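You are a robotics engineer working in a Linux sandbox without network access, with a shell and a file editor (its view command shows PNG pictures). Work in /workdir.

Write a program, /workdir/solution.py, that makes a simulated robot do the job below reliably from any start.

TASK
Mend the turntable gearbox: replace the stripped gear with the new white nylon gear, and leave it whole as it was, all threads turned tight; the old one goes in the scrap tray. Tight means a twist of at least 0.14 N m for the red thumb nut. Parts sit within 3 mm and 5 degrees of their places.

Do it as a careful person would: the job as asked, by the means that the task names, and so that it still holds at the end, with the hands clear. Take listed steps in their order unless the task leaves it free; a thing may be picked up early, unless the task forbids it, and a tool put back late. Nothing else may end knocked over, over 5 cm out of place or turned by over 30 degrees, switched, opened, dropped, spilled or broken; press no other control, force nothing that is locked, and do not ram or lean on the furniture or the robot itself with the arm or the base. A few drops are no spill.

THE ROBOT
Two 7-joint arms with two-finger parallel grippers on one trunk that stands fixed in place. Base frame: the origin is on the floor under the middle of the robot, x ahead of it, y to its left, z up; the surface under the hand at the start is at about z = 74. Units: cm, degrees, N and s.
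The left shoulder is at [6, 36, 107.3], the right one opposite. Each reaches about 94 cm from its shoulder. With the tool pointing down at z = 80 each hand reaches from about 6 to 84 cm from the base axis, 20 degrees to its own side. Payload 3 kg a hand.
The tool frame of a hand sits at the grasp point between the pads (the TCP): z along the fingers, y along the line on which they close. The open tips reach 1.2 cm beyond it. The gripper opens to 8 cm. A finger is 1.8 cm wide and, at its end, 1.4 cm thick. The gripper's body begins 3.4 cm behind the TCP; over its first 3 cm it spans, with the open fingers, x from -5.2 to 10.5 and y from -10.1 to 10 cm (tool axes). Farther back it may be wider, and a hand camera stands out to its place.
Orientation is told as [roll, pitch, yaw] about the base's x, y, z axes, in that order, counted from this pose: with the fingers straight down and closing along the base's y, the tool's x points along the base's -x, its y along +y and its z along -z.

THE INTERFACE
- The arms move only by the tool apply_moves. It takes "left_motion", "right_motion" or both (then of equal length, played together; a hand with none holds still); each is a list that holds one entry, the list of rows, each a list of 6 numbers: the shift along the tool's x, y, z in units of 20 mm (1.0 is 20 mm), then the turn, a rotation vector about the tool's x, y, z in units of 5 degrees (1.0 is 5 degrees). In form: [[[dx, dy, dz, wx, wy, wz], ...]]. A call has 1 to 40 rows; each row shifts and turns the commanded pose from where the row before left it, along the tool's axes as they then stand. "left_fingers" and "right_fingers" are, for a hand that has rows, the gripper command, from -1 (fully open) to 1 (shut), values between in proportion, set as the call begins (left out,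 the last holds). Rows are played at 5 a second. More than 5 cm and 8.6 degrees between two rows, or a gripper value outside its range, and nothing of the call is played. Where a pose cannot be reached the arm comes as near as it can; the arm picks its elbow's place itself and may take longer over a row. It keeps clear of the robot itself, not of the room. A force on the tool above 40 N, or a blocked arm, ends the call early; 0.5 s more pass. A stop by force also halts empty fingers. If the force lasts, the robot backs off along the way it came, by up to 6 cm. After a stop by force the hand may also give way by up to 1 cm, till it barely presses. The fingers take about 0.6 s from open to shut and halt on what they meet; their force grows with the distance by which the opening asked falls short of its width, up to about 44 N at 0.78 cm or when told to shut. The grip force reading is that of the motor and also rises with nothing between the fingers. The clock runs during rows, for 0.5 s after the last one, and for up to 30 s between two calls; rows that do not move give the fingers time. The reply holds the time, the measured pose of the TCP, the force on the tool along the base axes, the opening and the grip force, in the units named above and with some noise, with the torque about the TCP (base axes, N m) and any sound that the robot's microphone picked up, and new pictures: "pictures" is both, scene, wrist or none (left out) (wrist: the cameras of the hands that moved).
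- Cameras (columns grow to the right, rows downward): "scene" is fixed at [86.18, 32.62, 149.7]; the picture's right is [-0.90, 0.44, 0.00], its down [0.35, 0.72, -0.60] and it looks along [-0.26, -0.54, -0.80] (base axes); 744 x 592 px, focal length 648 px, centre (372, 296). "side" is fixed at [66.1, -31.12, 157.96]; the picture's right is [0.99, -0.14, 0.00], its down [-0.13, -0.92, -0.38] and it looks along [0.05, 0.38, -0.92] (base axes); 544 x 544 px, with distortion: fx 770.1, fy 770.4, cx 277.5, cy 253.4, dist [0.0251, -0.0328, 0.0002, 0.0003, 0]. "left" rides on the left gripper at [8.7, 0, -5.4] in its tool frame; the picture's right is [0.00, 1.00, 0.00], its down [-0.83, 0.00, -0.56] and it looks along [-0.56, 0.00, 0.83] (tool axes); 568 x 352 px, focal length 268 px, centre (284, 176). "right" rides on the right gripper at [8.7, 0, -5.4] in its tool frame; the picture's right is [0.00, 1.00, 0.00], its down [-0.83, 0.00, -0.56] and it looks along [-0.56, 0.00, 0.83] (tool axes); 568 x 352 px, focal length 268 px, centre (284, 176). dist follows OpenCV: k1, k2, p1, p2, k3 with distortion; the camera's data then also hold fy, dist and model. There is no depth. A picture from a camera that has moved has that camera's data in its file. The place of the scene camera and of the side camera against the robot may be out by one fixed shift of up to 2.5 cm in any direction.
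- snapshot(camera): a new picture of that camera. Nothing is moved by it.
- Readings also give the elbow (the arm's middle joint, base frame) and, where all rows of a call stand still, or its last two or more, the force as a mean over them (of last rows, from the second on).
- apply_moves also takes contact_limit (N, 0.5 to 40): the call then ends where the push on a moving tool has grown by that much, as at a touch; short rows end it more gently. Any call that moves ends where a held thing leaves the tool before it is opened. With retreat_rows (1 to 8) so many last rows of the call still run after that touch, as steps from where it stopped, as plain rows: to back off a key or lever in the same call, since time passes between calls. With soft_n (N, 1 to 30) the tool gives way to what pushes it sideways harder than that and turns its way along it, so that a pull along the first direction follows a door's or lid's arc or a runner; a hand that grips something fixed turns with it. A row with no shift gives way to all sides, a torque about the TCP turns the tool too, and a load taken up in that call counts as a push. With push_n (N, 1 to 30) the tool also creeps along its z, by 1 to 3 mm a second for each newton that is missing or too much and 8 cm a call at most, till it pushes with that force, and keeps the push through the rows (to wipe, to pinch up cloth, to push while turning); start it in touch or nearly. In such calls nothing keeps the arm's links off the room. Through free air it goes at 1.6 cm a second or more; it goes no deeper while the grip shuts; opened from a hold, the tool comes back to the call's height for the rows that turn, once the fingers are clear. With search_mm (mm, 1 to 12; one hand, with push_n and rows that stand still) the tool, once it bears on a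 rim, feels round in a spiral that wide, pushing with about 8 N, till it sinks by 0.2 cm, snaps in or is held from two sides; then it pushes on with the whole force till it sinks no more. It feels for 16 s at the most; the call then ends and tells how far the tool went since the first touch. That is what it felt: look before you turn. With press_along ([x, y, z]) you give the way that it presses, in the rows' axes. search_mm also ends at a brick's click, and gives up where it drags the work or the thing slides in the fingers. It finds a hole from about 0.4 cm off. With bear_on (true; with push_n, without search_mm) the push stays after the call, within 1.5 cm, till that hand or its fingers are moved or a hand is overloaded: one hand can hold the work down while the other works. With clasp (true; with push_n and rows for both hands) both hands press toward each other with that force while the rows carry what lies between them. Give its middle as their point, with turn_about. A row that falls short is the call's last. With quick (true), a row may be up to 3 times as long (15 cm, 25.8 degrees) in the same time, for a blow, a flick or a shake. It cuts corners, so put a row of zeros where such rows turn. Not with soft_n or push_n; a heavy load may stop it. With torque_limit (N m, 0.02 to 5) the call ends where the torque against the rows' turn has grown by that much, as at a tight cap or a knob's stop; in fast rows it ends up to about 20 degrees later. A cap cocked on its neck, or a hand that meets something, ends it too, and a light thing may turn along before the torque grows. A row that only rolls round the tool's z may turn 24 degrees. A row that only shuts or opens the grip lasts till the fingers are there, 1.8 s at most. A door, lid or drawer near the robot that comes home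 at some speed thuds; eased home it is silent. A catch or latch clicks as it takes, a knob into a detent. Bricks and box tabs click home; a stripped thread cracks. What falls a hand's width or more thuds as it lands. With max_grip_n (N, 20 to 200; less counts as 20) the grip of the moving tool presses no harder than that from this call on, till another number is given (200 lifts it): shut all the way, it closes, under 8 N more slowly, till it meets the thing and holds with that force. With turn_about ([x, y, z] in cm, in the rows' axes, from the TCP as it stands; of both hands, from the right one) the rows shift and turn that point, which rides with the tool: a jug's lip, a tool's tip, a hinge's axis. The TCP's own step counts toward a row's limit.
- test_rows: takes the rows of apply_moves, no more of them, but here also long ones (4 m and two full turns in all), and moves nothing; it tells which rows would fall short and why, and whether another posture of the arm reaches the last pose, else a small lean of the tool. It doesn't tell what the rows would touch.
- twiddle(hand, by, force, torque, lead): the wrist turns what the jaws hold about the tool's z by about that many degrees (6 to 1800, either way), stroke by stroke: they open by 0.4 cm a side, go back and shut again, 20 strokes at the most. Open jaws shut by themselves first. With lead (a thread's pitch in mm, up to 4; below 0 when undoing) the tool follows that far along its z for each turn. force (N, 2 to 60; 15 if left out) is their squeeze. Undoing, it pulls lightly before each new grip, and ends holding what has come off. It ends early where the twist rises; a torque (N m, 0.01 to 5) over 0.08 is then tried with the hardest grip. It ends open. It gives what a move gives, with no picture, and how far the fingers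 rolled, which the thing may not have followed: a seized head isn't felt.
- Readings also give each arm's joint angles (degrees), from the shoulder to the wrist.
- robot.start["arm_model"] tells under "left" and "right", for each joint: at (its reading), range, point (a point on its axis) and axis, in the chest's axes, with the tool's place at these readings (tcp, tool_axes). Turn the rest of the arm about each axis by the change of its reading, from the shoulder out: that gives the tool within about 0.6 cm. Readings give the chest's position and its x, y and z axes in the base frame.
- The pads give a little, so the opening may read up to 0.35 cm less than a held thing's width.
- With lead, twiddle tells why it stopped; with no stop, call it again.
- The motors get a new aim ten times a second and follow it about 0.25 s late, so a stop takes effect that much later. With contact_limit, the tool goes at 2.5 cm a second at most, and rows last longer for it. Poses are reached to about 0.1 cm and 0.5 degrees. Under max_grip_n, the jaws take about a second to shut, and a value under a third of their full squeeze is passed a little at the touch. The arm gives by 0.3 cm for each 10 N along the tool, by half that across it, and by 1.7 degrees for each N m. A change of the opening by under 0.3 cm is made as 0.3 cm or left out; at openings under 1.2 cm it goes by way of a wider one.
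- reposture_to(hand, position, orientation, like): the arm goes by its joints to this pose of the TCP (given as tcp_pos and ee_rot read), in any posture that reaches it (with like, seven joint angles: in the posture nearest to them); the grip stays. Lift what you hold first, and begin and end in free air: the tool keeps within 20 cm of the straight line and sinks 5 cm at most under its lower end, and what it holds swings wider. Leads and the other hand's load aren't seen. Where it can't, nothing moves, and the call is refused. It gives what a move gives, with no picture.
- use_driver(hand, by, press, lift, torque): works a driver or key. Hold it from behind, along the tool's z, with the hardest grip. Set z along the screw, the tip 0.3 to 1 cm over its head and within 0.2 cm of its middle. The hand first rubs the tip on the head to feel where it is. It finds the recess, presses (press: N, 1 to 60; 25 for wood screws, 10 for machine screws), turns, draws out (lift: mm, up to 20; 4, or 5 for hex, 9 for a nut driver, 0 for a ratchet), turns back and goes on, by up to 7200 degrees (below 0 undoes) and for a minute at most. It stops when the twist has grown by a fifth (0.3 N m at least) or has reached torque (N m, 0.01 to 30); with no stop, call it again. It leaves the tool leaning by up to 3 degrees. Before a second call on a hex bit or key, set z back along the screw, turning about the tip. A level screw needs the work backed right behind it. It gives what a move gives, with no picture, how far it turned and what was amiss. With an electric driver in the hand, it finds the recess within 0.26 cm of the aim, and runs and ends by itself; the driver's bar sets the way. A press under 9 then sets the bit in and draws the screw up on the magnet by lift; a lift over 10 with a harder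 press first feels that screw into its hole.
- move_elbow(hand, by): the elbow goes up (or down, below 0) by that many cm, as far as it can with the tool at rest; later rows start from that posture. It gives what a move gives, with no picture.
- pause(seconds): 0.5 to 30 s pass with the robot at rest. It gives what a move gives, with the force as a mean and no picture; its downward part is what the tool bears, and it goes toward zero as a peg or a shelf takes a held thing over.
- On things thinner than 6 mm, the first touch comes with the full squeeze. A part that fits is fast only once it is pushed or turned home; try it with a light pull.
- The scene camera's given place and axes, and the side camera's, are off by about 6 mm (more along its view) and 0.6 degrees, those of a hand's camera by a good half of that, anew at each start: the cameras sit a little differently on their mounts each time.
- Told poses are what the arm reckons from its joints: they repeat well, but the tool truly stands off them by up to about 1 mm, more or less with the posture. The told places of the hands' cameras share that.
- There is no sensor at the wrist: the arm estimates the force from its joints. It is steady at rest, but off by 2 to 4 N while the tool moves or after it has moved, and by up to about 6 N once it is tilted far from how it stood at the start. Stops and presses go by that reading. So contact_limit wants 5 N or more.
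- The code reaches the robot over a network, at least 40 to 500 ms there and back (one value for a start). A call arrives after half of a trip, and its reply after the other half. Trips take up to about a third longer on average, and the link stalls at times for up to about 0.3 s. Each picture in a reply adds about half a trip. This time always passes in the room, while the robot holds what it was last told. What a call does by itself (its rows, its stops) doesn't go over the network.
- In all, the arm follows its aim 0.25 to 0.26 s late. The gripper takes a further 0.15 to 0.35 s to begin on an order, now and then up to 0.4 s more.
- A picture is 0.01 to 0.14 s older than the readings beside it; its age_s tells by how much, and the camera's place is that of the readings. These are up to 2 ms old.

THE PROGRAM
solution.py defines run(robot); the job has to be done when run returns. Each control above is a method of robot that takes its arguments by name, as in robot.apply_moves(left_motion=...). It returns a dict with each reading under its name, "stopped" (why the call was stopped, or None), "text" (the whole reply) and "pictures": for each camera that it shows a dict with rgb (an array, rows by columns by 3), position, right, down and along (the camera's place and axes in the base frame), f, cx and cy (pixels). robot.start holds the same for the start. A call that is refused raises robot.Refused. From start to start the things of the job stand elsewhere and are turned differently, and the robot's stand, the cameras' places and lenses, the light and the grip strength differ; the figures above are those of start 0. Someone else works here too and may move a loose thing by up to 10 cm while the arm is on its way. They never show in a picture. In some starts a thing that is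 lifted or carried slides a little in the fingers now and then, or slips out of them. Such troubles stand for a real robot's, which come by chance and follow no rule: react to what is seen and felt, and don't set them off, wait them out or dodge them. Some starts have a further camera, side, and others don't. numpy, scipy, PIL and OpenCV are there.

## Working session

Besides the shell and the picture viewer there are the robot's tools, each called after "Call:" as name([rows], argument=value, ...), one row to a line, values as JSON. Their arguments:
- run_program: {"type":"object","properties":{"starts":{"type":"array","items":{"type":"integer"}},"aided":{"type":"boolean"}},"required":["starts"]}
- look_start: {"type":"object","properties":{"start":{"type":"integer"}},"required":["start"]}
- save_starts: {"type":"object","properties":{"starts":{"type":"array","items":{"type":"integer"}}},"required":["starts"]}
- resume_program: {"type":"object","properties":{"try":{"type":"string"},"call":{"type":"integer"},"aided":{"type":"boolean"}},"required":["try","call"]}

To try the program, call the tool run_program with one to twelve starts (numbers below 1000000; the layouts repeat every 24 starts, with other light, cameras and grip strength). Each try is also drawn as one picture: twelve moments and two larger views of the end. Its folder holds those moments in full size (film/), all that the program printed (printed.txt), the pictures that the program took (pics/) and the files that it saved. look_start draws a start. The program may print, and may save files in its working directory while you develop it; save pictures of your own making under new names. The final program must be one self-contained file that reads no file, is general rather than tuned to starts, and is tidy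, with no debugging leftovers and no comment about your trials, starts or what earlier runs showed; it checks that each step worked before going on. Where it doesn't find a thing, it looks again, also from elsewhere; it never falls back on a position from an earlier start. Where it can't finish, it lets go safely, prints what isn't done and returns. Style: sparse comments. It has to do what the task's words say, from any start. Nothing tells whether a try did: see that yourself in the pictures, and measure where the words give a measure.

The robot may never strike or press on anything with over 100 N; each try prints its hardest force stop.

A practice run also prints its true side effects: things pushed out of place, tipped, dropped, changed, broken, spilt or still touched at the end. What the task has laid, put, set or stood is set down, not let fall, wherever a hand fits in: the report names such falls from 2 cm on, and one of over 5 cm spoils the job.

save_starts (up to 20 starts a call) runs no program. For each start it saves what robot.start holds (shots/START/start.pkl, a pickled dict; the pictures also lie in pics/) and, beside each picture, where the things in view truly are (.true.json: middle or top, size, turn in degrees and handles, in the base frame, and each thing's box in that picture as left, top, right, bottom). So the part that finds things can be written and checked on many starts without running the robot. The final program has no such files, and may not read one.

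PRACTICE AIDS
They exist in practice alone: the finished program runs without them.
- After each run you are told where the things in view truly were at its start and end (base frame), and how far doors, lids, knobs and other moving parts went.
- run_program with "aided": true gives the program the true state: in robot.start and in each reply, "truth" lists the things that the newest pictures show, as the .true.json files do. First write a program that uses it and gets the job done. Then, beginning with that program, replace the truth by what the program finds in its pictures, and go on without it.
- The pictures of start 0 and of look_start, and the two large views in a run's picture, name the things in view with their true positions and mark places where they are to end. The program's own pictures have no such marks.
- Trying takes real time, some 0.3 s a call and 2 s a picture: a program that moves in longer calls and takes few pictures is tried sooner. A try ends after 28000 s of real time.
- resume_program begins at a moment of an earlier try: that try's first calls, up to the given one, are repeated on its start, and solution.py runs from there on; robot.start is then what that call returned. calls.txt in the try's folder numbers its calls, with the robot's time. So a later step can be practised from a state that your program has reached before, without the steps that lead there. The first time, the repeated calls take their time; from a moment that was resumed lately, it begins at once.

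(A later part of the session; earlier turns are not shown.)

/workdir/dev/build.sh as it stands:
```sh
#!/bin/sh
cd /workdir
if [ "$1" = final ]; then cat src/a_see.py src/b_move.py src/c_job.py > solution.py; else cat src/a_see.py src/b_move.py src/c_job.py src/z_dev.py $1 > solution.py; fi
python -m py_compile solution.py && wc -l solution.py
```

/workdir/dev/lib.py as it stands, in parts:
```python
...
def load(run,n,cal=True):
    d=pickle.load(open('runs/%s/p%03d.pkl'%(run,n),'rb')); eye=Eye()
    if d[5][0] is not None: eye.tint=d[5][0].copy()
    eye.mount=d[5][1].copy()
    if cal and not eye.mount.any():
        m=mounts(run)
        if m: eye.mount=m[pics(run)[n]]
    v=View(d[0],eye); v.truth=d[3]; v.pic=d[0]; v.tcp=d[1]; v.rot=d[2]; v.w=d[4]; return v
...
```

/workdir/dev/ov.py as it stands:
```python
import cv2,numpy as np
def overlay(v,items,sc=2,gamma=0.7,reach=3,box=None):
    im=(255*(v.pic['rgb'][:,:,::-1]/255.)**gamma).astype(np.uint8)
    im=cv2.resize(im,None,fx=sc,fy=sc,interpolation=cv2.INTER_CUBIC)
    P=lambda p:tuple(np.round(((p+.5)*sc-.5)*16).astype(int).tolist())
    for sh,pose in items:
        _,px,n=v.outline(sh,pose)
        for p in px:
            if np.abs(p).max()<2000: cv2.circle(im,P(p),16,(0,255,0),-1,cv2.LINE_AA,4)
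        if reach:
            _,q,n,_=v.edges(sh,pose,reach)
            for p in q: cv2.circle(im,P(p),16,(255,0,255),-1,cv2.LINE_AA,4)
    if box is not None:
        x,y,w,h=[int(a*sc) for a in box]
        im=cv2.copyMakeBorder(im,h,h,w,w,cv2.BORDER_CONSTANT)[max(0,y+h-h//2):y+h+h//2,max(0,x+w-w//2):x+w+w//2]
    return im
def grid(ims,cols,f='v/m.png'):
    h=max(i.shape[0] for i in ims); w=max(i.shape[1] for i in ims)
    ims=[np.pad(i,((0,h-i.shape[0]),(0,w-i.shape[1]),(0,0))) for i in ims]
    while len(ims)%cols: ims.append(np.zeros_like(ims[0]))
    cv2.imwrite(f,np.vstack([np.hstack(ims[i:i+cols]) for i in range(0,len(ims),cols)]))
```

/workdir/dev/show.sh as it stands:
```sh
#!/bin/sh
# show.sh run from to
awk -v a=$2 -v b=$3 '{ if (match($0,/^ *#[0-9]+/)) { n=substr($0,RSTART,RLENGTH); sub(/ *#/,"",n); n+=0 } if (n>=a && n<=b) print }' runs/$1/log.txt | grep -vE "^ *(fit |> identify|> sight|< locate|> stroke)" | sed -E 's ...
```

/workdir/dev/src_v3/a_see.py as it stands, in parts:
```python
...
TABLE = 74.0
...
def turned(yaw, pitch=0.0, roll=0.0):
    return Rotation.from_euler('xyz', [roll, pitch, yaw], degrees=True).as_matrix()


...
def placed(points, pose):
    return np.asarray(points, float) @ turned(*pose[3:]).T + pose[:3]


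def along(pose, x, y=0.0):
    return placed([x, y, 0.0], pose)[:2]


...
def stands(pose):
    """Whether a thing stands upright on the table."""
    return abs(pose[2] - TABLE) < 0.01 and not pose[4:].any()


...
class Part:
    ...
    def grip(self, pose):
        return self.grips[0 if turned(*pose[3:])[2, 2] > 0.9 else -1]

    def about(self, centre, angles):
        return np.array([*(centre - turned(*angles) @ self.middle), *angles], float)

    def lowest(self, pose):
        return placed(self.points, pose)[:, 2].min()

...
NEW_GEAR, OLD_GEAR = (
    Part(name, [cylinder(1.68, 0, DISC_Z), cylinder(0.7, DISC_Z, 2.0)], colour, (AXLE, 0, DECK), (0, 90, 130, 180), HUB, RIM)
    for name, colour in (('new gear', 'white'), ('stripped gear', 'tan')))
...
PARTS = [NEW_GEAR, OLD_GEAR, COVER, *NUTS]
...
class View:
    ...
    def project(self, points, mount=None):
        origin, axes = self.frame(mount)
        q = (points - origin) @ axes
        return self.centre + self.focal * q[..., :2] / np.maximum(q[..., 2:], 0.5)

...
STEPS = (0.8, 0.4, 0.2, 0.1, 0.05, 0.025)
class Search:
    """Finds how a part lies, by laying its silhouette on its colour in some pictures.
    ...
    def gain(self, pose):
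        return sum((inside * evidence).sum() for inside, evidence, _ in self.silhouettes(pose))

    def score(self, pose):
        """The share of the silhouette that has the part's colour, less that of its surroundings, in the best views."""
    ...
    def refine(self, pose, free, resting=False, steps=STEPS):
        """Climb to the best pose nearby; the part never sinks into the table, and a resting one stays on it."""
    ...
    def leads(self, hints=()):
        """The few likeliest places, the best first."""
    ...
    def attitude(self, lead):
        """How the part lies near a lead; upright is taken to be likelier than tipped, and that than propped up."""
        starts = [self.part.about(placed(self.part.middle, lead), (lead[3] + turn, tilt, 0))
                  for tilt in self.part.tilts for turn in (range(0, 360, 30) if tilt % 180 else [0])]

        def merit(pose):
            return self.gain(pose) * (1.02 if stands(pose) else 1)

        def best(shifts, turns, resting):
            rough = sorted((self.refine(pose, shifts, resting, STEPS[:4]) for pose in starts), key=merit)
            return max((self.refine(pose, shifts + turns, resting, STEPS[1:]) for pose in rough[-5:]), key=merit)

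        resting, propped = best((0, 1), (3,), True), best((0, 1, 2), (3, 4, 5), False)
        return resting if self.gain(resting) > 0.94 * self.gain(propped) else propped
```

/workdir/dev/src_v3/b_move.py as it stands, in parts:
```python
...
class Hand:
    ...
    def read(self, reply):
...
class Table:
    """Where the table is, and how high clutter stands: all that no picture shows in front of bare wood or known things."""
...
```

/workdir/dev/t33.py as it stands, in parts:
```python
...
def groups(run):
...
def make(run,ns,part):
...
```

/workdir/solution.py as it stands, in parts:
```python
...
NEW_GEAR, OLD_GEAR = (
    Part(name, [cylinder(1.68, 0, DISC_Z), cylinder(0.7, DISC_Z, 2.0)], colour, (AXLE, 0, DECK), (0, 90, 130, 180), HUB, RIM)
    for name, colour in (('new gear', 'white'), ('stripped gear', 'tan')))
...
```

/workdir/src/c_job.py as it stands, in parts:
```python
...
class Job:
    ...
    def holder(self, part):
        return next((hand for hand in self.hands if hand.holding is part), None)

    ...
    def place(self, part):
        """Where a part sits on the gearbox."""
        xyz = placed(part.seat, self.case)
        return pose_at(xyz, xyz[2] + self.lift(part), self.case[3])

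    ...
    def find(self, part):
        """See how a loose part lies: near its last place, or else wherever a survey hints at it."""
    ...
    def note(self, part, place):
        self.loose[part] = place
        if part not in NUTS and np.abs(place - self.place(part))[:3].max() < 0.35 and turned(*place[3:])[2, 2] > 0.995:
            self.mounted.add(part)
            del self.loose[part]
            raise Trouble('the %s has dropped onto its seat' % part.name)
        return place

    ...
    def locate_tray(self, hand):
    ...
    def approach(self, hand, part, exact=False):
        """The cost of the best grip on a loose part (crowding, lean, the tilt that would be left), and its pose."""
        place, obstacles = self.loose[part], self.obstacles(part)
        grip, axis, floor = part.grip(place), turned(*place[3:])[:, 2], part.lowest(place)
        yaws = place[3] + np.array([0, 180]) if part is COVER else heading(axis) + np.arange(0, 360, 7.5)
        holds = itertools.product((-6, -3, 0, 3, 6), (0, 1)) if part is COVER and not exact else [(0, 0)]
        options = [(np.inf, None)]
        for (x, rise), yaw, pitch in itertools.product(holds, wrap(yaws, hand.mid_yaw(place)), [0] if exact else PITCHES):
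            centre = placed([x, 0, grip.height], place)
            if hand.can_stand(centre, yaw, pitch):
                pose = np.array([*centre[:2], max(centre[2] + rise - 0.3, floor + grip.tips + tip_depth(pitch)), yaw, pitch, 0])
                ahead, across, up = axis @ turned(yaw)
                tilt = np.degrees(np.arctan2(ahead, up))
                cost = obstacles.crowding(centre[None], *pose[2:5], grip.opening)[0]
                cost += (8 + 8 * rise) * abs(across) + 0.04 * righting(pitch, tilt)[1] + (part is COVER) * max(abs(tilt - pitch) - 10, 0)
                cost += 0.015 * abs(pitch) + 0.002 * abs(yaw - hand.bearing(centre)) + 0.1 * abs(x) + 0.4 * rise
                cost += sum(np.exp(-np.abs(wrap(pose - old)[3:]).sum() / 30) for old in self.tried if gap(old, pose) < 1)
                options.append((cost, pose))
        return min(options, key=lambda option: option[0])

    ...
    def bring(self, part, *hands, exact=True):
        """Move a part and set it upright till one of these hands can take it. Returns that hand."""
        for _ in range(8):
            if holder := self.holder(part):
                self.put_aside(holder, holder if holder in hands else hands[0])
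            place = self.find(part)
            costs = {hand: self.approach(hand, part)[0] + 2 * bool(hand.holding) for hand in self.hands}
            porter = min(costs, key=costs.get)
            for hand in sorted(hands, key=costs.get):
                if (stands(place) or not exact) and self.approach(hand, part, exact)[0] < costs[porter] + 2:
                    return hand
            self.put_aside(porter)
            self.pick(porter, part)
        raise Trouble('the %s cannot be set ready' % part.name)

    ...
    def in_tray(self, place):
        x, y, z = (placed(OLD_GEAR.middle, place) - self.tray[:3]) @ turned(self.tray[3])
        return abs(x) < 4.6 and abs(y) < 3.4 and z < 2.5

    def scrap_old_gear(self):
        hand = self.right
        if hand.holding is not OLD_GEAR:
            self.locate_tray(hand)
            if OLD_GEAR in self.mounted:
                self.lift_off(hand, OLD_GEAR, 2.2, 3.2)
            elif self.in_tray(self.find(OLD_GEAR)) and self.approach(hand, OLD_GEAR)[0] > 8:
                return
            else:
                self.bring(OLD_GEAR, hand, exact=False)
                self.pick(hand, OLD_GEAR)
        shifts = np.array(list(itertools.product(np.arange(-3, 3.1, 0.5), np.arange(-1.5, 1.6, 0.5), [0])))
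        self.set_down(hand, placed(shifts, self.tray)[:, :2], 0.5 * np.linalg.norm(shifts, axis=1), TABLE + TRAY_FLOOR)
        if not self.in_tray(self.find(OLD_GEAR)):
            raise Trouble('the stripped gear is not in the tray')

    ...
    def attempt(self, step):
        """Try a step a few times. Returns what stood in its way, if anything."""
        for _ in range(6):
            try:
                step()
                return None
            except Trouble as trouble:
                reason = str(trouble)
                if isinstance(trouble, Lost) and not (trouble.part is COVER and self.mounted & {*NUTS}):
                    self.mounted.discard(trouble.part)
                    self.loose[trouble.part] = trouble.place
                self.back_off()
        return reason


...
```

```bash
cd /workdir; cat > dev/t41.py <<'E'
exec(open('dev/lib.py').read())
run='043_start55'
views=[load(run,n) for n in (61,62,63,64)]
tab=Table([load(run,n) for n in range(1,9)],[])
S=Search(views,NEW_GEAR,tab)
for z in (74,74.1,74.2,74.3,74.4,74.5):
    p=S.refine(np.array([62.42,7.35,z,0,0,0]),(0,1),steps=STEPS[2:]); print(p,S.gain(p),S.score(p))
print(views[0].eye.mount)
p=S.refine(np.array([62.42,7.35,74,0,0,0]),(0,1),steps=STEPS[2:])
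ims=[]
for v in views:
    px=v.project(placed([[0,0,1]],p))[0].astype(int)
    im=v.pic['rgb'][:,:,::-1].copy(); m=np.zeros_like(im); m[v.masks['wood']]=(0,60,90); m[v.masks['white']]=255
    sc=4; h=50
    for I in (im,m):
        c=cv2.resize(I[px[1]-h:px[1]+h,px[0]-h:px[0]+h],None,fx=sc,fy=sc,interpolation=cv2.INTER_NEAREST)
        for s in NEW_GEAR.solids:
            q=(v.project(placed(s,p))-px+h+0.5)*sc
            cv2.polylines(c,[cv2.convexHull(q.astype(np.int32))],True,(0,0,255),1)
        ims.append(c)
grid(ims,4)
E
python dev/t41.py; grep -n 'calibrate' runs/043_start55/log.txt | head; grep -n "fit" runs/043_start55/log.txt | head -20
```

```text
[62.45  7.35 74.    0.    0.    0.  ] 4883.6 0.944976600957093
[62.42  7.3  74.1   0.    0.    0.  ] 5078.0 0.9636493353733829
[62.45  7.35 74.2   0.    0.    0.  ] 5240.9004 0.9746797982027168
[62.42  7.35 74.3   0.    0.    0.  ] 5318.2 0.9764376150844001
[62.42  7.35 74.4   0.    0.    0.  ] 5260.0 0.968160147114121
[62.42  7.42 74.5   0.    0.    0.  ] 5099.8003 0.9494705612895289
[ 0.03  0.19 -0.4   0.11 -0.3  -0.21]
24:  > calibrate
45:  < calibrate [..] case [ 74.09  -8.26 179.07] mounts [-0.02  0.15 -0.38  0.08 -0.18 -0.05] [-0.12 -0.4  -0.78  0.33  0.26  0.13]
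102:  > calibrate
123:  < calibrate [..] case [70.59 -6.91 -1.  ] mounts [ 0.03  0.19 -0.4   0.11 -0.3  -0.21] [-0.12 -0.4  -0.8   0.31  0.26  0.22]
34:    fit [ 73.97  -8.08  74.   179.     0.     0.  ] 0.83
44:    fit [ 74.09  -8.26  74.   179.07   0.     0.  ] 0.83
69:    fit [74.11 -8.27 74.   -0.89  0.    0.  ] 0.82
70:    fit [74.1  -8.27 74.   -0.89  0.    0.  ] 0.83
81:      fit [74.09 -8.27 74.   -0.89  0.    0.  ] 0.83
82:      fit [74.09 -8.27 74.   -0.89  0.    0.  ] 0.82
99:      fit [70.62 -6.91 74.   -0.8   0.    0.  ] 0.82
100:      fit [70.62 -6.91 74.   -0.8   0.    0.  ] 0.83
112:    fit [70.45 -6.73 74.   -0.69  0.    0.  ] 0.79
122:    fit [70.59 -6.91 74.   -1.    0.    0.  ] 0.80
132:      fit [70.58 -6.9  74.   -0.93  0.    0.  ] 0.85
133:      fit [70.58 -6.9  74.   -0.93  0.    0.  ] 0.85
226:      fit [70.44 -6.96 74.   -0.4   0.    0.  ] 0.77
227:      fit [70.44 -6.96 74.   -0.39  0.    0.  ] 0.77
```

View /workdir/v/m.png

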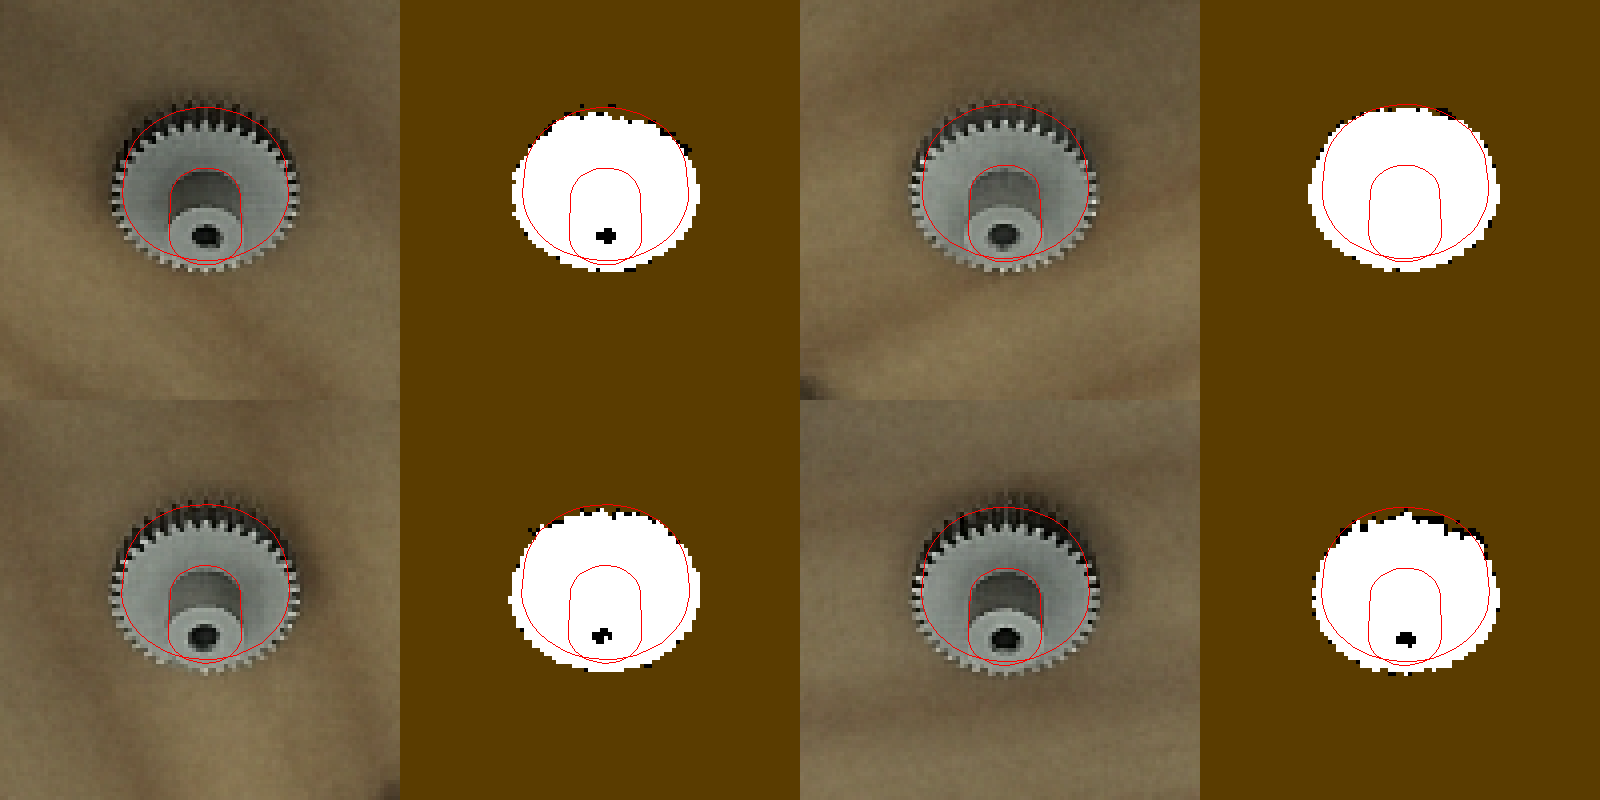

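```bash
cd /workdir; nproc; ls runs | grep -E '^0(36|38|39|42|43)' | tr '\n' ' '; cat > dev/t42.py <<'E'
__name__='x'
exec(open('dev/t33.py').read())
import multiprocessing as mp, sys
def att(S,lead):
    self=S
    starts = [self.part.about(placed(self.part.middle, lead), (lead[3] + turn, tilt, 0))
              for tilt in self.part.tilts for turn in (range(0, 360, 30) if tilt % 180 else [0])]
    def merit(pose): return self.gain(pose) * (1.02 if stands(pose) else 1)
    def best(shifts, turns, resting):
        rough = sorted((self.refine(pose, shifts, resting, STEPS[:4]) for pose in starts), key=merit)
        return max((self.refine(pose, shifts + turns, resting, STEPS[1:]) for pose in rough[-5:]), key=merit)
    return best((0, 1), (3,), True), best((0, 1, 2), (3, 4, 5), False)
def one(run):
    out=[]
    for name,lead,ns in groups(run):
        part=[p for p in PARTS if p.name==name][0]
        try: S,tr=make(run,ns,part)
        except Exception as e: continue
        for l in S.leads([lead])[:1]:
            r,p=att(S,l); c=placed(part.middle,p)
            m=[t for t in tr if np.linalg.norm(c-t[0])<2]
            if m: out.append((run,ns[0],name,S.gain(r)/max(S.gain(p),1),stands(r),tilt(r),part.lowest(p)-TABLE,tilt(p),c[2],m[0][0][2],m[0][1],r,p))
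    pickle.dump(out,open('dev/att_%s.pkl'%run,'wb'))
one(sys.argv[1])
E
ls runs | grep -E '^0(36|38|39|42|43)_start[0-9]+$' | OMP_NUM_THREADS=1 timeout 560 xargs -P $(nproc) -n1 python dev/t42.py; ls dev/att_*.pkl | wc -l
```

```text
2
036_start13 036_start15 036_start19 036_start2 036_start23 036_start8 038_start39 038_start40 038_start41 038_start42 038_start43 038_start44 038_start45 038_start46 039_start1 039_start10 039_start11 039_start3 039_start4 039_start5 039_start6 039_start9 042_start47 042_start48 042_start49 042_start50 042_start51 042_start52 042_start53 042_start54 043_start55 043_start56 043_start57 043_start58 043_start59 043_start60 043_start61 043_start62 38
```

```bash
cd /workdir; cat > dev/t43.py <<'E'
import pickle,glob,numpy as np
R=[r for f in sorted(glob.glob('dev/att_*.pkl')) for r in pickle.load(open(f,'rb'))]
print(len(R))
H={'new gear':75.0,'stripped gear':75.0,'cover':74.3,'first nut':74.72,'second nut':74.72}
for name in H:
    up=[r for r in R if r[2]==name and r[10]<2 and abs(r[9]-H[name])<0.15]
    print(name,len(up),'ratio pct',np.round(np.percentile([r[3] for r in up],[0,5,25,50]),3) if up else '', 'notstands',sum(not r[4] for r in up))
    for r in up:
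        if r[3]<0.965 or not r[4]: print('   ',r[0][1:],r[1],'%.3f'%r[3],r[4],'rt%d low%.2f pt%d'%(r[5],r[6],r[7]))
print('others')
for r in R:
    if not(r[10]<2 and abs(r[9]-H[r[2]])<0.15) and not (r[2]=='stripped gear' and r[10]<2 and abs(r[9]-75.4)<.15): print('   ',r[0][1:],r[1],r[2],'%.3f'%r[3],r[4],'rt%d low%.2f pt%d'%(r[5],r[6],r[7]),'true z%.1f t%d'%(r[9],r[10]))
E
python dev/t43.py
```

```text
445
new gear 218 ratio pct [0.905 0.914 0.964 0.977] notstands 0
    36_start19 17 0.964 True rt0 low0.09 pt3
    38_start39 57 0.957 True rt0 low0.18 pt1
    38_start40 49 0.961 True rt0 low0.17 pt1
    38_start42 17 0.960 True rt0 low0.16 pt1
    39_start1 43 0.963 True rt0 low0.06 pt4
    39_start6 37 0.963 True rt0 low0.15 pt0
    42_start53 37 0.962 True rt0 low0.11 pt2
    43_start55 49 0.946 True rt0 low0.20 pt1
    43_start55 55 0.915 True rt0 low0.21 pt3
    43_start55 61 0.916 True rt0 low0.30 pt0
    43_start55 67 0.921 True rt0 low0.30 pt0
    43_start55 73 0.921 True rt0 low0.15 pt4
    43_start55 79 0.914 True rt0 low0.27 pt1
    43_start55 85 0.921 True rt0 low0.20 pt3
    43_start55 91 0.931 True rt0 low0.24 pt2
    43_start55 97 0.911 True rt0 low0.28 pt1
    43_start55 103 0.905 True rt0 low0.21 pt3
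    43_start55 109 0.922 True rt0 low0.26 pt1
    43_start55 115 0.917 True rt0 low0.26 pt1
    43_start55 121 0.908 True rt0 low0.23 pt4
    43_start55 127 0.923 True rt0 low0.24 pt2
    43_start55 133 0.924 True rt0 low0.30 pt0
    43_start55 139 0.925 True rt0 low0.25 pt1
    43_start55 145 0.905 True rt0 low0.35 pt0
    43_start55 151 0.916 True rt0 low0.30 pt0
    43_start55 157 0.920 True rt0 low0.28 pt0
    43_start55 163 0.913 True rt0 low0.15 pt5
    43_start55 169 0.927 True rt0 low0.28 pt0
    43_start55 175 0.922 True rt0 low0.26 pt1
    43_start55 181 0.923 True rt0 low0.30 pt0
    43_start55 187 0.929 True rt0 low0.23 pt0
    43_start55 193 0.924 True rt0 low0.28 pt0
    43_start55 199 0.925 True rt0 low0.20 pt3
    43_start55 205 0.922 True rt0 low0.23 pt3
    43_start55 211 0.921 True rt0 low0.26 pt1
    43_start55 217 0.907 True rt0 low0.24 pt2
    43_start55 223 0.928 True rt0 low0.21 pt2
    43_start55 229 0.912 True rt0 low0.23 pt4
    43_start55 235 0.912 True rt0 low0.26 pt1
    43_start55 241 0.916 True rt0 low0.26 pt1
    43_start55 247 0.912 True rt0 low0.26 pt2
    43_start55 253 0.922 True rt0 low0.26 pt1
    43_start55 259 0.919 True rt0 low0.24 pt2
    43_start55 265 0.925 True rt0 low0.28 pt0
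    43_start55 271 0.913 True rt0 low0.29 pt1
    43_start55 277 0.905 True rt0 low0.26 pt2
    43_start55 283 0.918 True rt0 low0.35 pt0
    43_start55 289 0.933 True rt0 low0.15 pt3
    43_start55 295 0.917 True rt0 low0.23 pt3
    43_start55 301 0.933 True rt0 low0.30 pt0
    43_start55 307 0.922 True rt0 low0.21 pt3
    43_start55 313 0.920 True rt0 low0.24 pt2
    43_start55 319 0.920 True rt0 low0.30 pt0
    43_start55 325 0.914 True rt0 low0.28 pt1
    43_start55 331 0.915 True rt0 low0.31 pt1
stripped gear 0 ratio pct  notstands 0
cover 17 ratio pct [0.978 0.989 1.    1.   ] notstands 0
first nut 77 ratio pct [0.969 0.998 1.    1.   ] notstands 0
second nut 77 ratio pct [0.971 0.996 1.    1.   ] notstands 0
others
    36_start15 49 cover 0.466 True rt0 low0.98 pt13 true z77.1 t13
    36_start15 53 cover 0.401 True rt0 low0.96 pt12 true z77.1 t13
    36_start23 53 stripped gear 1.002 False rt130 low-0.00 pt130 true z75.2 t130
    36_start23 57 stripped gear 1.000 False rt130 low0.00 pt131 true z75.2 t130
    36_start23 63 stripped gear 0.902 False rt130 low0.35 pt122 true z75.6 t130
    39_start1 65 new gear 1.000 False rt180 low0.00 pt180 true z75.0 t180
    39_start1 71 new gear 0.994 False rt130 low0.00 pt132 true z75.2 t130
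    39_start10 71 cover 0.844 True rt0 low0.00 pt27 true z75.2 t25
    39_start11 37 first nut 0.981 False rt179 low0.06 pt174 true z74.8 t180
    39_start11 41 first nut 0.988 False rt179 low-0.00 pt177 true z74.8 t180
    39_start11 47 first nut 0.965 False rt180 low0.00 pt170 true z74.8 t180
    39_start11 53 first nut 1.000 False rt89 low0.00 pt90 true z75.1 t90
    39_start4 48 second nut 0.997 False rt180 low0.02 pt175 true z74.8 t180
    39_start4 54 second nut 1.000 False rt90 low0.00 pt90 true z75.1 t90
    39_start9 90 second nut 0.980 False rt179 low0.00 pt175 true z74.8 t180
    39_start9 94 second nut 0.962 False rt179 low0.10 pt180 true z74.8 t180
    39_start9 100 second nut 0.930 False rt180 low0.12 pt175 true z74.8 t180
    39_start9 106 second nut 1.000 False rt90 low0.03 pt89 true z75.1 t90
    42_start48 85 cover 0.839 True rt0 low0.00 pt22 true z75.1 t23
    42_start48 91 cover 0.849 True rt0 low0.00 pt22 true z75.1 t22
```

```bash
cd /workdir; python - <<'E'
import re
p='src/a_see.py'; s=open(p).read()
old="""        return resting if self.gain(resting) > 0.94 * self.gain(propped) else propped
"""
new="""        alike = (axis_of(resting) @ axis_of(propped) > 0.99
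                 and placed(self.part.middle, propped)[2] < placed(self.part.middle, resting)[2] + 0.6)
        return resting if alike or self.gain(resting) > 0.94 * self.gain(propped) else propped
"""
assert old in s; s=s.replace(old,new)
old='''def along(pose, x, y=0.0):
'''
new='''def axis_of(pose):
    return turned(*pose[3:])[:, 2]


def along(pose, x, y=0.0):
'''
s=s.replace(old,new)
s=s.replace("turned(*pose[3:])[2, 2] > 0.9 else","axis_of(pose)[2] > 0.9 else")
open(p,'w').write(s)
p='src/c_job.py'; s=open(p).read()
s=s.replace("turned(*place[3:])[2, 2] > 0.995","axis_of(place)[2] > 0.995")
s=s.replace("part.grip(place), turned(*place[3:])[:, 2], part.lowest(place)","part.grip(place), axis_of(place), part.lowest(place)")
old="""        for _ in range(8):
            if holder := self.holder(part):"""
new="""        for margin in range(2, 10):
            if holder := self.holder(part):"""
assert old in s; s=s.replace(old,new)
s=s.replace("< costs[porter] + 2:","< costs[porter] + margin:")
open(p,'w').write(s)
E
grep -n "axis_of\|margin" src/*.py; dev/build.sh
```

```text
src/a_see.py:48:def axis_of(pose):
src/a_see.py:108:        return self.grips[0 if axis_of(pose)[2] > 0.9 else -1]
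src/a_see.py:206:    def shows(self, pixels, margin=2):
src/a_see.py:207:        return ((pixels > margin) & (pixels < self.size - 1 - margin)).all(axis=-1)
src/a_see.py:394:    def silhouettes(self, pose, margin=1):
src/a_see.py:398:            low, high = np.clip([pixels.min(axis=(0, 1)) - margin, pixels.max(axis=(0, 1)) + margin + 1], 0, view.size).astype(int)
src/a_see.py:399:            if (high - low).min() > margin:
src/a_see.py:473:        alike = (axis_of(resting) @ axis_of(propped) > 0.99
src/c_job.py:142:        if part not in NUTS and np.abs(place - self.place(part))[:3].max() < 0.35 and axis_of(place)[2] > 0.995:
src/c_job.py:207:        grip, axis, floor = part.grip(place), axis_of(place), part.lowest(place)
src/c_job.py:311:        for margin in range(2, 10):
src/c_job.py:318:                if (stands(place) or not exact) and self.approach(hand, part, exact)[0] < costs[porter] + margin:
1540 solution.py
```

Call:
run_program(starts=[55,63,64,65], aided=true)

```text
start 55: the program ran to its end; ended at 1321 s after 690 calls; force stops 0; side effects: none; picture: runs/044_start55/film.png
truly, at the start (base frame, cm): gearbox case middle [74.2, -6.3, 77.4], turned -1.0 degrees; brass gear middle [71.1, -8.1, 78.4], turned -1.0 degrees; white nylon gear middle [76.1, 4.4, 75.0], turned -5.0 degrees; black gear middle [77.8, -8.2, 78.4], turned -1.0 degrees; gearbox cover middle [74.1, -8.1, 79.8], turned -1.0 degrees; red thumb nut middle [66.9, -8.0, 80.9], turned -1.0 degrees; red thumb nut middle [81.3, -8.3, 80.9], turned -1.0 degrees; stripped gear middle [74.4, -8.1, 78.4], turned -1.0 degrees; scrap tray top [72.2, -22.1, 74.4], turned -85.0 degrees; orange t-shirt middle [76.5, -41.5, 76.6], its own corners (two of the hem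, then the upper outer ends) [[77.9, -31.6, 74.2], [70.8, -46.6, 74.2], [73.5, -47.6, 75.6], [82.7, -36.9, 74.1]], the middle of its top edge [74.1, -53.8, 74.8], 20% lying open; scrap tray middle [72.2, -22.1, 75.4], turned -85.0 degrees; blue t-shirt middle [74.5, 23.4, 76.6], its own corners (two of the hem, then the upper outer ends) [[65.7, 28.1, 74.2], [77.3, 16.3, 74.2], [79.2, 18.5, 75.6], [72.3, 30.8, 74.1]], the middle of its top edge [85.2, 17.0, 74.8], 20% lying open
truly, at the end (base frame, cm): gearbox case middle [74.2, -6.4, 77.4], turned -1.0 degrees; brass gear middle [71.2, -8.1, 78.4], turned -1.0 degrees; white nylon gear middle [74.5, -8.2, 78.4], turned -61.0 degrees; black gear middle [77.8, -8.2, 78.4], turned -1.0 degrees; gearbox cover middle [74.2, -8.2, 79.8], turned -1.0 degrees; red thumb nut middle [66.9, -8.0, 80.9], turned 160.0 degrees; red thumb nut middle [81.3, -8.3, 80.9], turned 14.0 degrees; stripped gear middle [71.9, -22.2, 75.4], turned -29.0 degrees; scrap tray top [72.2, -22.1, 74.4], turned -85.0 degrees; scrap tray middle [72.2, -22.1, 75.4], turned -85.0 degrees; folded teal t-shirt middle [73.4, 48.1, 77.1], turned -89.0 degrees; blue t-shirt middle [74.5, 23.4, 76.6], its own corners (two of the hem, then the upper outer ends) [[65.7, 28.1, 74.2], [77.3, 16.3, 74.2], [79.2, 18.5, 75.6], [72.3, 30.8, 74.1]], the middle of its top edge [85.2, 17.0, 74.8], 20% lying open; orange t-shirt middle [76.5, -41.5, 76.6], its own corners (two of the hem, then the upper outer ends) [[77.9, -31.6, 74.2], [70.8, -46.6, 74.2], [73.5, -47.6, 75.6], [82.7, -36.9, 74.1]], the middle of its top edge [74.1, -53.8, 74.8], 20% lying open; folded teal t-shirt middle [73.7, 47.3, 75.0], turned -91.0 degrees

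start 63: the program ran to its end; ended at 1375 s after 643 calls; force stops 0; side effects: none; picture: runs/044_start63/film.png
truly, at the start (base frame, cm): gearbox case middle [68.2, 3.3, 77.4], turned -8.0 degrees; brass gear middle [65.0, 2.0, 78.4], turned -8.0 degrees; white nylon gear middle [73.8, 17.3, 75.0], turned -25.0 degrees; black gear middle [71.6, 1.0, 78.4], turned -8.0 degrees; gearbox cover middle [68.0, 1.6, 79.8], turned -8.0 degrees; red thumb nut middle [60.8, 2.6, 80.9], turned -8.0 degrees; red thumb nut middle [75.1, 0.5, 80.9], turned -8.0 degrees; stripped gear middle [68.3, 1.5, 78.4], turned -8.0 degrees; scrap tray top [71.3, -13.5, 74.4], turned -92.0 degrees; scrap tray middle [71.3, -13.5, 75.4], turned -92.0 degrees; orange t-shirt middle [76.5, -31.5, 76.6], its own corners (two of the hem, then the upper outer ends) [[77.9, -21.6, 74.2], [70.8, -36.6, 74.2], [73.5, -37.6, 75.6], [82.7, -26.9, 74.1]], the middle of its top edge [74.1, -43.8, 74.8], 20% lying open; blue t-shirt middle [74.5, 33.4, 76.6], its own corners (two of the hem, then the upper outer ends) [[65.7, 38.1, 74.2], [77.3, 26.3, 74.2], [79.2, 28.5, 75.6], [72.3, 40.8, 74.1]], the middle of its top edge [85.2, 27.0, 74.8], 20% lying open
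truly, at the end (base frame, cm): gearbox case middle [68.3, 3.3, 77.4], turned -8.0 degrees; brass gear middle [65.1, 2.0, 78.4], turned -8.0 degrees; white nylon gear middle [68.4, 1.5, 78.4], turned -78.0 degrees; black gear middle [71.7, 1.0, 78.4], turned -8.0 degrees; gearbox cover middle [68.0, 1.5, 79.8], turned -8.0 degrees; red thumb nut middle [60.9, 2.6, 80.9], turned -99.0 degrees; red thumb nut middle [75.2, 0.5, 80.9], turned -43.0 degrees; stripped gear middle [71.2, -13.3, 75.4], turned -45.0 degrees; scrap tray top [71.3, -13.5, 74.4], turned -92.0 degrees; blue t-shirt middle [74.5, 33.4, 76.6], its own corners (two of the hem, then the upper outer ends) [[65.7, 38.1, 74.2], [77.3, 26.3, 74.2], [79.2, 28.5, 75.6], [72.3, 40.8, 74.1]], the middle of its top edge [85.2, 27.0, 74.8], 20% lying open; orange t-shirt middle [76.5, -31.5, 76.6], its own corners (two of the hem, then the upper outer ends) [[77.9, -21.6, 74.2], [70.8, -36.6, 74.2], [73.5, -37.6, 75.6], [82.7, -26.9, 74.1]], the middle of its top edge [74.1, -43.8, 74.8], 20% lying open; folded teal t-shirt middle [73.4, 58.1, 77.1], turned -89.0 degrees; scrap tray middle [71.3, -13.5, 75.4], turned -92.0 degrees; folded teal t-shirt middle [73.7, 57.3, 75.0], turned -91.0 degrees

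start 64: the program ran to its end; ended at 1535 s after 767 calls; force stops 0; side effects: none; picture: runs/044_start64/film.png
truly, at the start (base frame, cm): gearbox case middle [77.0, 1.0, 77.4], turned 1.0 degrees; brass gear middle [74.0, -0.9, 78.4], turned 1.0 degrees; white nylon gear middle [79.5, 18.7, 75.0], turned 2.0 degrees; black gear middle [80.7, -0.8, 78.4], turned 1.0 degrees; gearbox cover middle [77.0, -0.8, 79.8], turned 1.0 degrees; red thumb nut middle [69.8, -1.0, 80.9], turned 1.0 degrees; red thumb nut middle [84.2, -0.7, 80.9], turned 1.0 degrees; stripped gear middle [77.3, -0.8, 78.4], turned 1.0 degrees; scrap tray top [68.5, -14.5, 74.4], turned -104.0 degrees; scrap tray middle [68.5, -14.5, 75.4], turned -104.0 degrees; orange t-shirt middle [76.5, -31.5, 76.6], its own corners (two of the hem, then the upper outer ends) [[77.9, -21.6, 74.2], [70.8, -36.6, 74.2], [73.5, -37.6, 75.6], [82.7, -26.9, 74.1]], the middle of its top edge [74.1, -43.8, 74.8], 20% lying open; blue t-shirt middle [74.5, 33.4, 76.6], its own corners (two of the hem, then the upper outer ends) [[65.7, 38.1, 74.2], [77.3, 26.3, 74.2], [79.2, 28.5, 75.6], [72.3, 40.8, 74.1]], the middle of its top edge [85.2, 27.0, 74.8], 20% lying open; rack jaw middle [88.5, 12.5, 76.5], turned 165.0 degrees
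truly, at the end (base frame, cm): gearbox case middle [77.0, 1.1, 77.4], turned 1.0 degrees; brass gear middle [74.1, -0.8, 78.4], turned 1.0 degrees; white nylon gear middle [77.4, -0.7, 78.4], turned -49.0 degrees; black gear middle [80.7, -0.6, 78.4], turned 1.0 degrees; gearbox cover middle [77.1, -0.7, 79.8], turned 1.0 degrees; red thumb nut middle [69.9, -0.9, 80.9], turned -159.0 degrees; red thumb nut middle [84.3, -0.5, 80.9], turned 19.0 degrees; stripped gear middle [68.4, -14.4, 75.4], turned -30.0 degrees; scrap tray top [68.5, -14.5, 74.4], turned -104.0 degrees; blue t-shirt middle [74.5, 33.4, 76.6], its own corners (two of the hem, then the upper outer ends) [[65.7, 38.1, 74.2], [77.3, 26.3, 74.2], [79.2, 28.5, 75.6], [72.3, 40.8, 74.1]], the middle of its top edge [85.2, 27.0, 74.8], 20% lying open; orange t-shirt middle [76.5, -31.5, 76.6], its own corners (two of the hem, then the upper outer ends) [[77.9, -21.6, 74.2], [70.8, -36.6, 74.2], [73.5, -37.6, 75.6], [82.7, -26.9, 74.1]], the middle of its top edge [74.1, -43.8, 74.8], 20% lying open; scrap tray middle [68.5, -14.5, 75.4], turned -104.0 degrees; folded teal t-shirt middle [73.7, 57.3, 75.0], turned -91.0 degrees
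T#596 pick: the second nut has been moved

start 65: the program ran to its end; ended at 1252 s after 676 calls; force stops 0; side effects: none; picture: runs/044_start65/film.png
truly, at the start (base frame, cm): gearbox case middle [69.1, -2.1, 77.4], turned 11.0 degrees; brass gear middle [66.5, -4.4, 78.4], turned 11.0 degrees; white nylon gear middle [74.4, 13.9, 75.0], turned -16.0 degrees; black gear middle [73.1, -3.1, 78.4], turned 11.0 degrees; gearbox cover middle [69.5, -3.8, 79.8], turned 11.0 degrees; red thumb nut middle [62.4, -5.2, 80.9], turned 11.0 degrees; red thumb nut middle [76.5, -2.5, 80.9], turned 11.0 degrees; stripped gear middle [69.8, -3.8, 78.4], turned 11.0 degrees; scrap tray top [69.9, -17.2, 74.4], turned -79.0 degrees; blue t-shirt middle [74.5, 28.4, 76.6], its own corners (two of the hem, then the upper outer ends) [[65.7, 33.1, 74.2], [77.3, 21.3, 74.2], [79.2, 23.5, 75.6], [72.3, 35.8, 74.1]], the middle of its top edge [85.2, 22.0, 74.8], 20% lying open; orange t-shirt middle [76.5, -36.5, 76.6], its own corners (two of the hem, then the upper outer ends) [[77.9, -26.6, 74.2], [70.8, -41.6, 74.2], [73.5, -42.6, 75.6], [82.7, -31.9, 74.1]], the middle of its top edge [74.1, -48.8, 74.8], 20% lying open; scrap tray middle [69.9, -17.2, 75.4], turned -79.0 degrees; rack jaw middle [88.5, 7.5, 76.5], turned 165.0 degrees; folded teal t-shirt middle [73.4, 53.1, 77.1], turned -89.0 degrees; folded teal t-shirt middle [73.7, 52.3, 75.0], turned -91.0 degrees
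truly, at the end (base frame, cm): gearbox case middle [69.2, -2.1, 77.4], turned 11.0 degrees; brass gear middle [66.6, -4.5, 78.4], turned 11.0 degrees; white nylon gear middle [69.8, -3.8, 78.4], turned -89.0 degrees; black gear middle [73.1, -3.2, 78.4], turned 11.0 degrees; gearbox cover middle [69.5, -3.9, 79.8], turned 11.0 degrees; red thumb nut middle [62.4, -5.3, 80.9], turned 96.0 degrees; red thumb nut middle [76.6, -2.5, 80.9], turned 73.0 degrees; stripped gear middle [69.8, -17.2, 75.4], turned -29.0 degrees; scrap tray top [70.0, -17.2, 74.4], turned -79.0 degrees; blue t-shirt middle [74.5, 28.4, 76.6], its own corners (two of the hem, then the upper outer ends) [[65.7, 33.1, 74.2], [77.3, 21.3, 74.2], [79.2, 23.5, 75.6], [72.3, 35.8, 74.1]], the middle of its top edge [85.2, 22.0, 74.8], 20% lying open; orange t-shirt middle [76.5, -36.5, 76.6], its own corners (two of the hem, then the upper outer ends) [[77.9, -26.6, 74.2], [70.8, -41.6, 74.2], [73.5, -42.6, 75.6], [82.7, -31.9, 74.1]], the middle of its top edge [74.1, -48.8, 74.8], 20% lying open; scrap tray middle [70.0, -17.2, 75.4], turned -79.0 degrees; folded teal t-shirt middle [73.4, 53.1, 77.1], turned -89.0 degrees; folded teal t-shirt middle [73.7, 52.3, 75.0], turned -91.0 degrees
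T#440 pick: the first nut has been moved
```

```bash
cd /workdir; dev/show.sh 044_start64 588 600 200 | grep -v '^approach' | head -30; echo; dev/show.sh 044_start65 433 444 200 | grep -v '^approach' | head -30; grep -l "tray(" runs/04[234]_*/log.txt | head -1; for r in runs/0{38,42,43,44}_start*; do [ -f $r/log.txt ] && echo $r $(grep -o ' tray([^)]*)' $r/log.txt | sort -u | awk -F'[(,]' '{printf "%s,%s ",$2,$3}'); done | cut -c1-150
```

```text
#588 PIC 99 right 
> pick right second nut
#589 1166 l [48.08, 41.98, 98.1] [0.1, -0.5, -20.2] F -0.4 -0.8 0.0 w 8.01 0.1 
#590 1169 r [62.56, 16.03, 85.48] [-0.3, 0.3, 44.9] F 0.1 -0.9 -0.1 w 3.53 0.1 fingers=0.10 
#592 PIC 100 right 
> measure view second nut
score [ 62.34 16.12 74. 151.03 0. 0. ] 0.95
< measure [ 62.34 16.12 74. 151.03 0. 0. ] 
#593 1172 r [62.49, 16.1, 85.49] [-0.2, 0.2, 44.8] F 0.2 -0.6 -0.6 w 3.53 0.0 
#594 1176 r [62.53, 16.12, 77.69] [-0.2, 0.2, 44.8] F -0.4 -0.7 -0.6 w 3.53 0.2 contact_limit=10.00 
#596 PIC 101 right nut(68.6, 8.7, 74.8, -97.0, 0)
TROUBLE pick the second nut has been moved
> back_off
#597 1180 r [62.44, 16.11, 85.44] [-0.2, 0.2, 44.8] F -0.5 -0.7 -0.5 w 3.53 0.1 
> put_nut_on second nut
> fetch second nut right
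> bring second nut right
> find second nut
> examine second nut [ 62.41 16.03 74. 151.03 0. 0. ]
#598 1186 r [47.95, -33.96, 98.11] [-0.1, 0.1, 19.9] F -0.2 0.0 -0.8 w 3.53 0.0 
#599 1190 l [60.26, 12.66, 86.53] [0.0, -0.1, 55.2] F -1.3 1.0 1.1 w 8.01 0.0 fingers=-1.00 

#433 765 l [47.96, 35.77, 98.12] [-0.3, 0.0, -19.8] F -1.5 0.0 2.4 w 7.96 0.1 
#434 767 r [63.93, 9.71, 85.34] [-0.2, 0.0, 22.6] F 0.0 0.6 -1.3 w 3.6 0.0 fingers=0.10 
#436 PIC 77 right 
> measure view first nut
score [ 63.97 9.64 74. 117.91 0. 0. ] 0.92
< measure [ 63.97 9.64 74. 117.91 0. 0. ] 
#437 769 r [63.94, 9.53, 85.35] [-0.1, 0.0, 22.6] F 0.1 2.2 -0.6 w 3.6 0.1 
#438 773 r [63.92, 9.56, 77.51] [-0.1, 0.0, 22.6] F -0.3 1.3 0.0 w 3.6 0.1 contact_limit=10.00 
#440 PIC 78 right nut(56.1, 3.7, 74.8, -79.0, 0)
TROUBLE pick the first nut has been moved
> back_off
#441 776 r [63.96, 9.52, 85.51] [-0.1, 0.0, 22.5] F 1.1 1.4 -0.7 w 3.6 0.1 
> put_nut_on first nut
> fetch first nut right
> bring first nut right
> find first nut
> examine first nut [ 63.91 9.75 74. 117.91 0. 0. ]
#442 782 r [47.92, -34.04, 98.11] [-0.2, 0.0, 19.9] F 0.9 3.0 -0.5 w 3.6 0.1 
#443 786 l [61.38, 6.74, 86.45] [0.4, 0.2, 50.7] F -1.3 1.9 1.3 w 7.96 0.1 fingers=-1.00 
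runs/042_start47/log.txt
runs/038_start39 71.3, -13.5
runs/038_start40 68.5, -14.5
runs/038_start41 69.9, -17.2 70.0, -17.2
runs/038_start42 71.7, -20.4 71.8, -20.4
runs/038_start43 68.3, -20.2
runs/038_start44 83.3, -20.8 83.4, -20.8
runs/038_start45 68.2, -17.2
runs/038_start46 68.9, -28.2
runs/042_start47 68.1, -12.4
runs/042_start48 79.2, -19.2
runs/042_start49 71.9, -18.5
runs/042_start50 70.7, -14.8
runs/042_start51 71.8, -16.4
runs/042_start52 74.1, -12.0
runs/042_start53 73.8, -24.7
runs/042_start54 77.7, -6.1
runs/043_start55 72.2, -22.1
runs/043_start56 69.2, -14.0
runs/043_start57 69.0, -22.2
runs/043_start58 75.3, -18.1
runs/043_start59 74.1, -28.5
runs/043_start60 74.3, -9.6
runs/043_start61 77.8, -5.0
runs/043_start62 72.1, -15.2
runs/044_start55 72.2, -22.1
runs/044_start63 71.3, -13.5
runs/044_start64 68.5, -14.5
runs/044_start65 69.9, -17.2 70.0, -17.2
```

```bash
cd /workdir; python - <<'E'
p='src/c_job.py'; s=open(p).read()
old="""        if not self.in_tray(self.find(OLD_GEAR)):
            raise"""
new="""        self.locate_tray(hand)
        if not self.in_tray(self.find(OLD_GEAR)):
            raise"""
assert old in s; s=s.replace(old,new)
old="""            except Trouble as trouble:
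                reason = str(trouble)"""
new="""            except (Trouble, ValueError, cv2.error) as trouble:
                reason = str(trouble)"""
assert old in s; s=s.replace(old,new)
open(p,'w').write(s)
E
dev/build.sh final; python dev/lint.py; rm -rf dev/src_v4; cp -r src dev/src_v4; grep -n "open(\|pickle\|truth" solution.py; md5sum solution.py
```

```text
1417 solution.py
undefined set()
no attr set()
unused set()
2741267c424b7441ac5443c14f4044fd  solution.py
```

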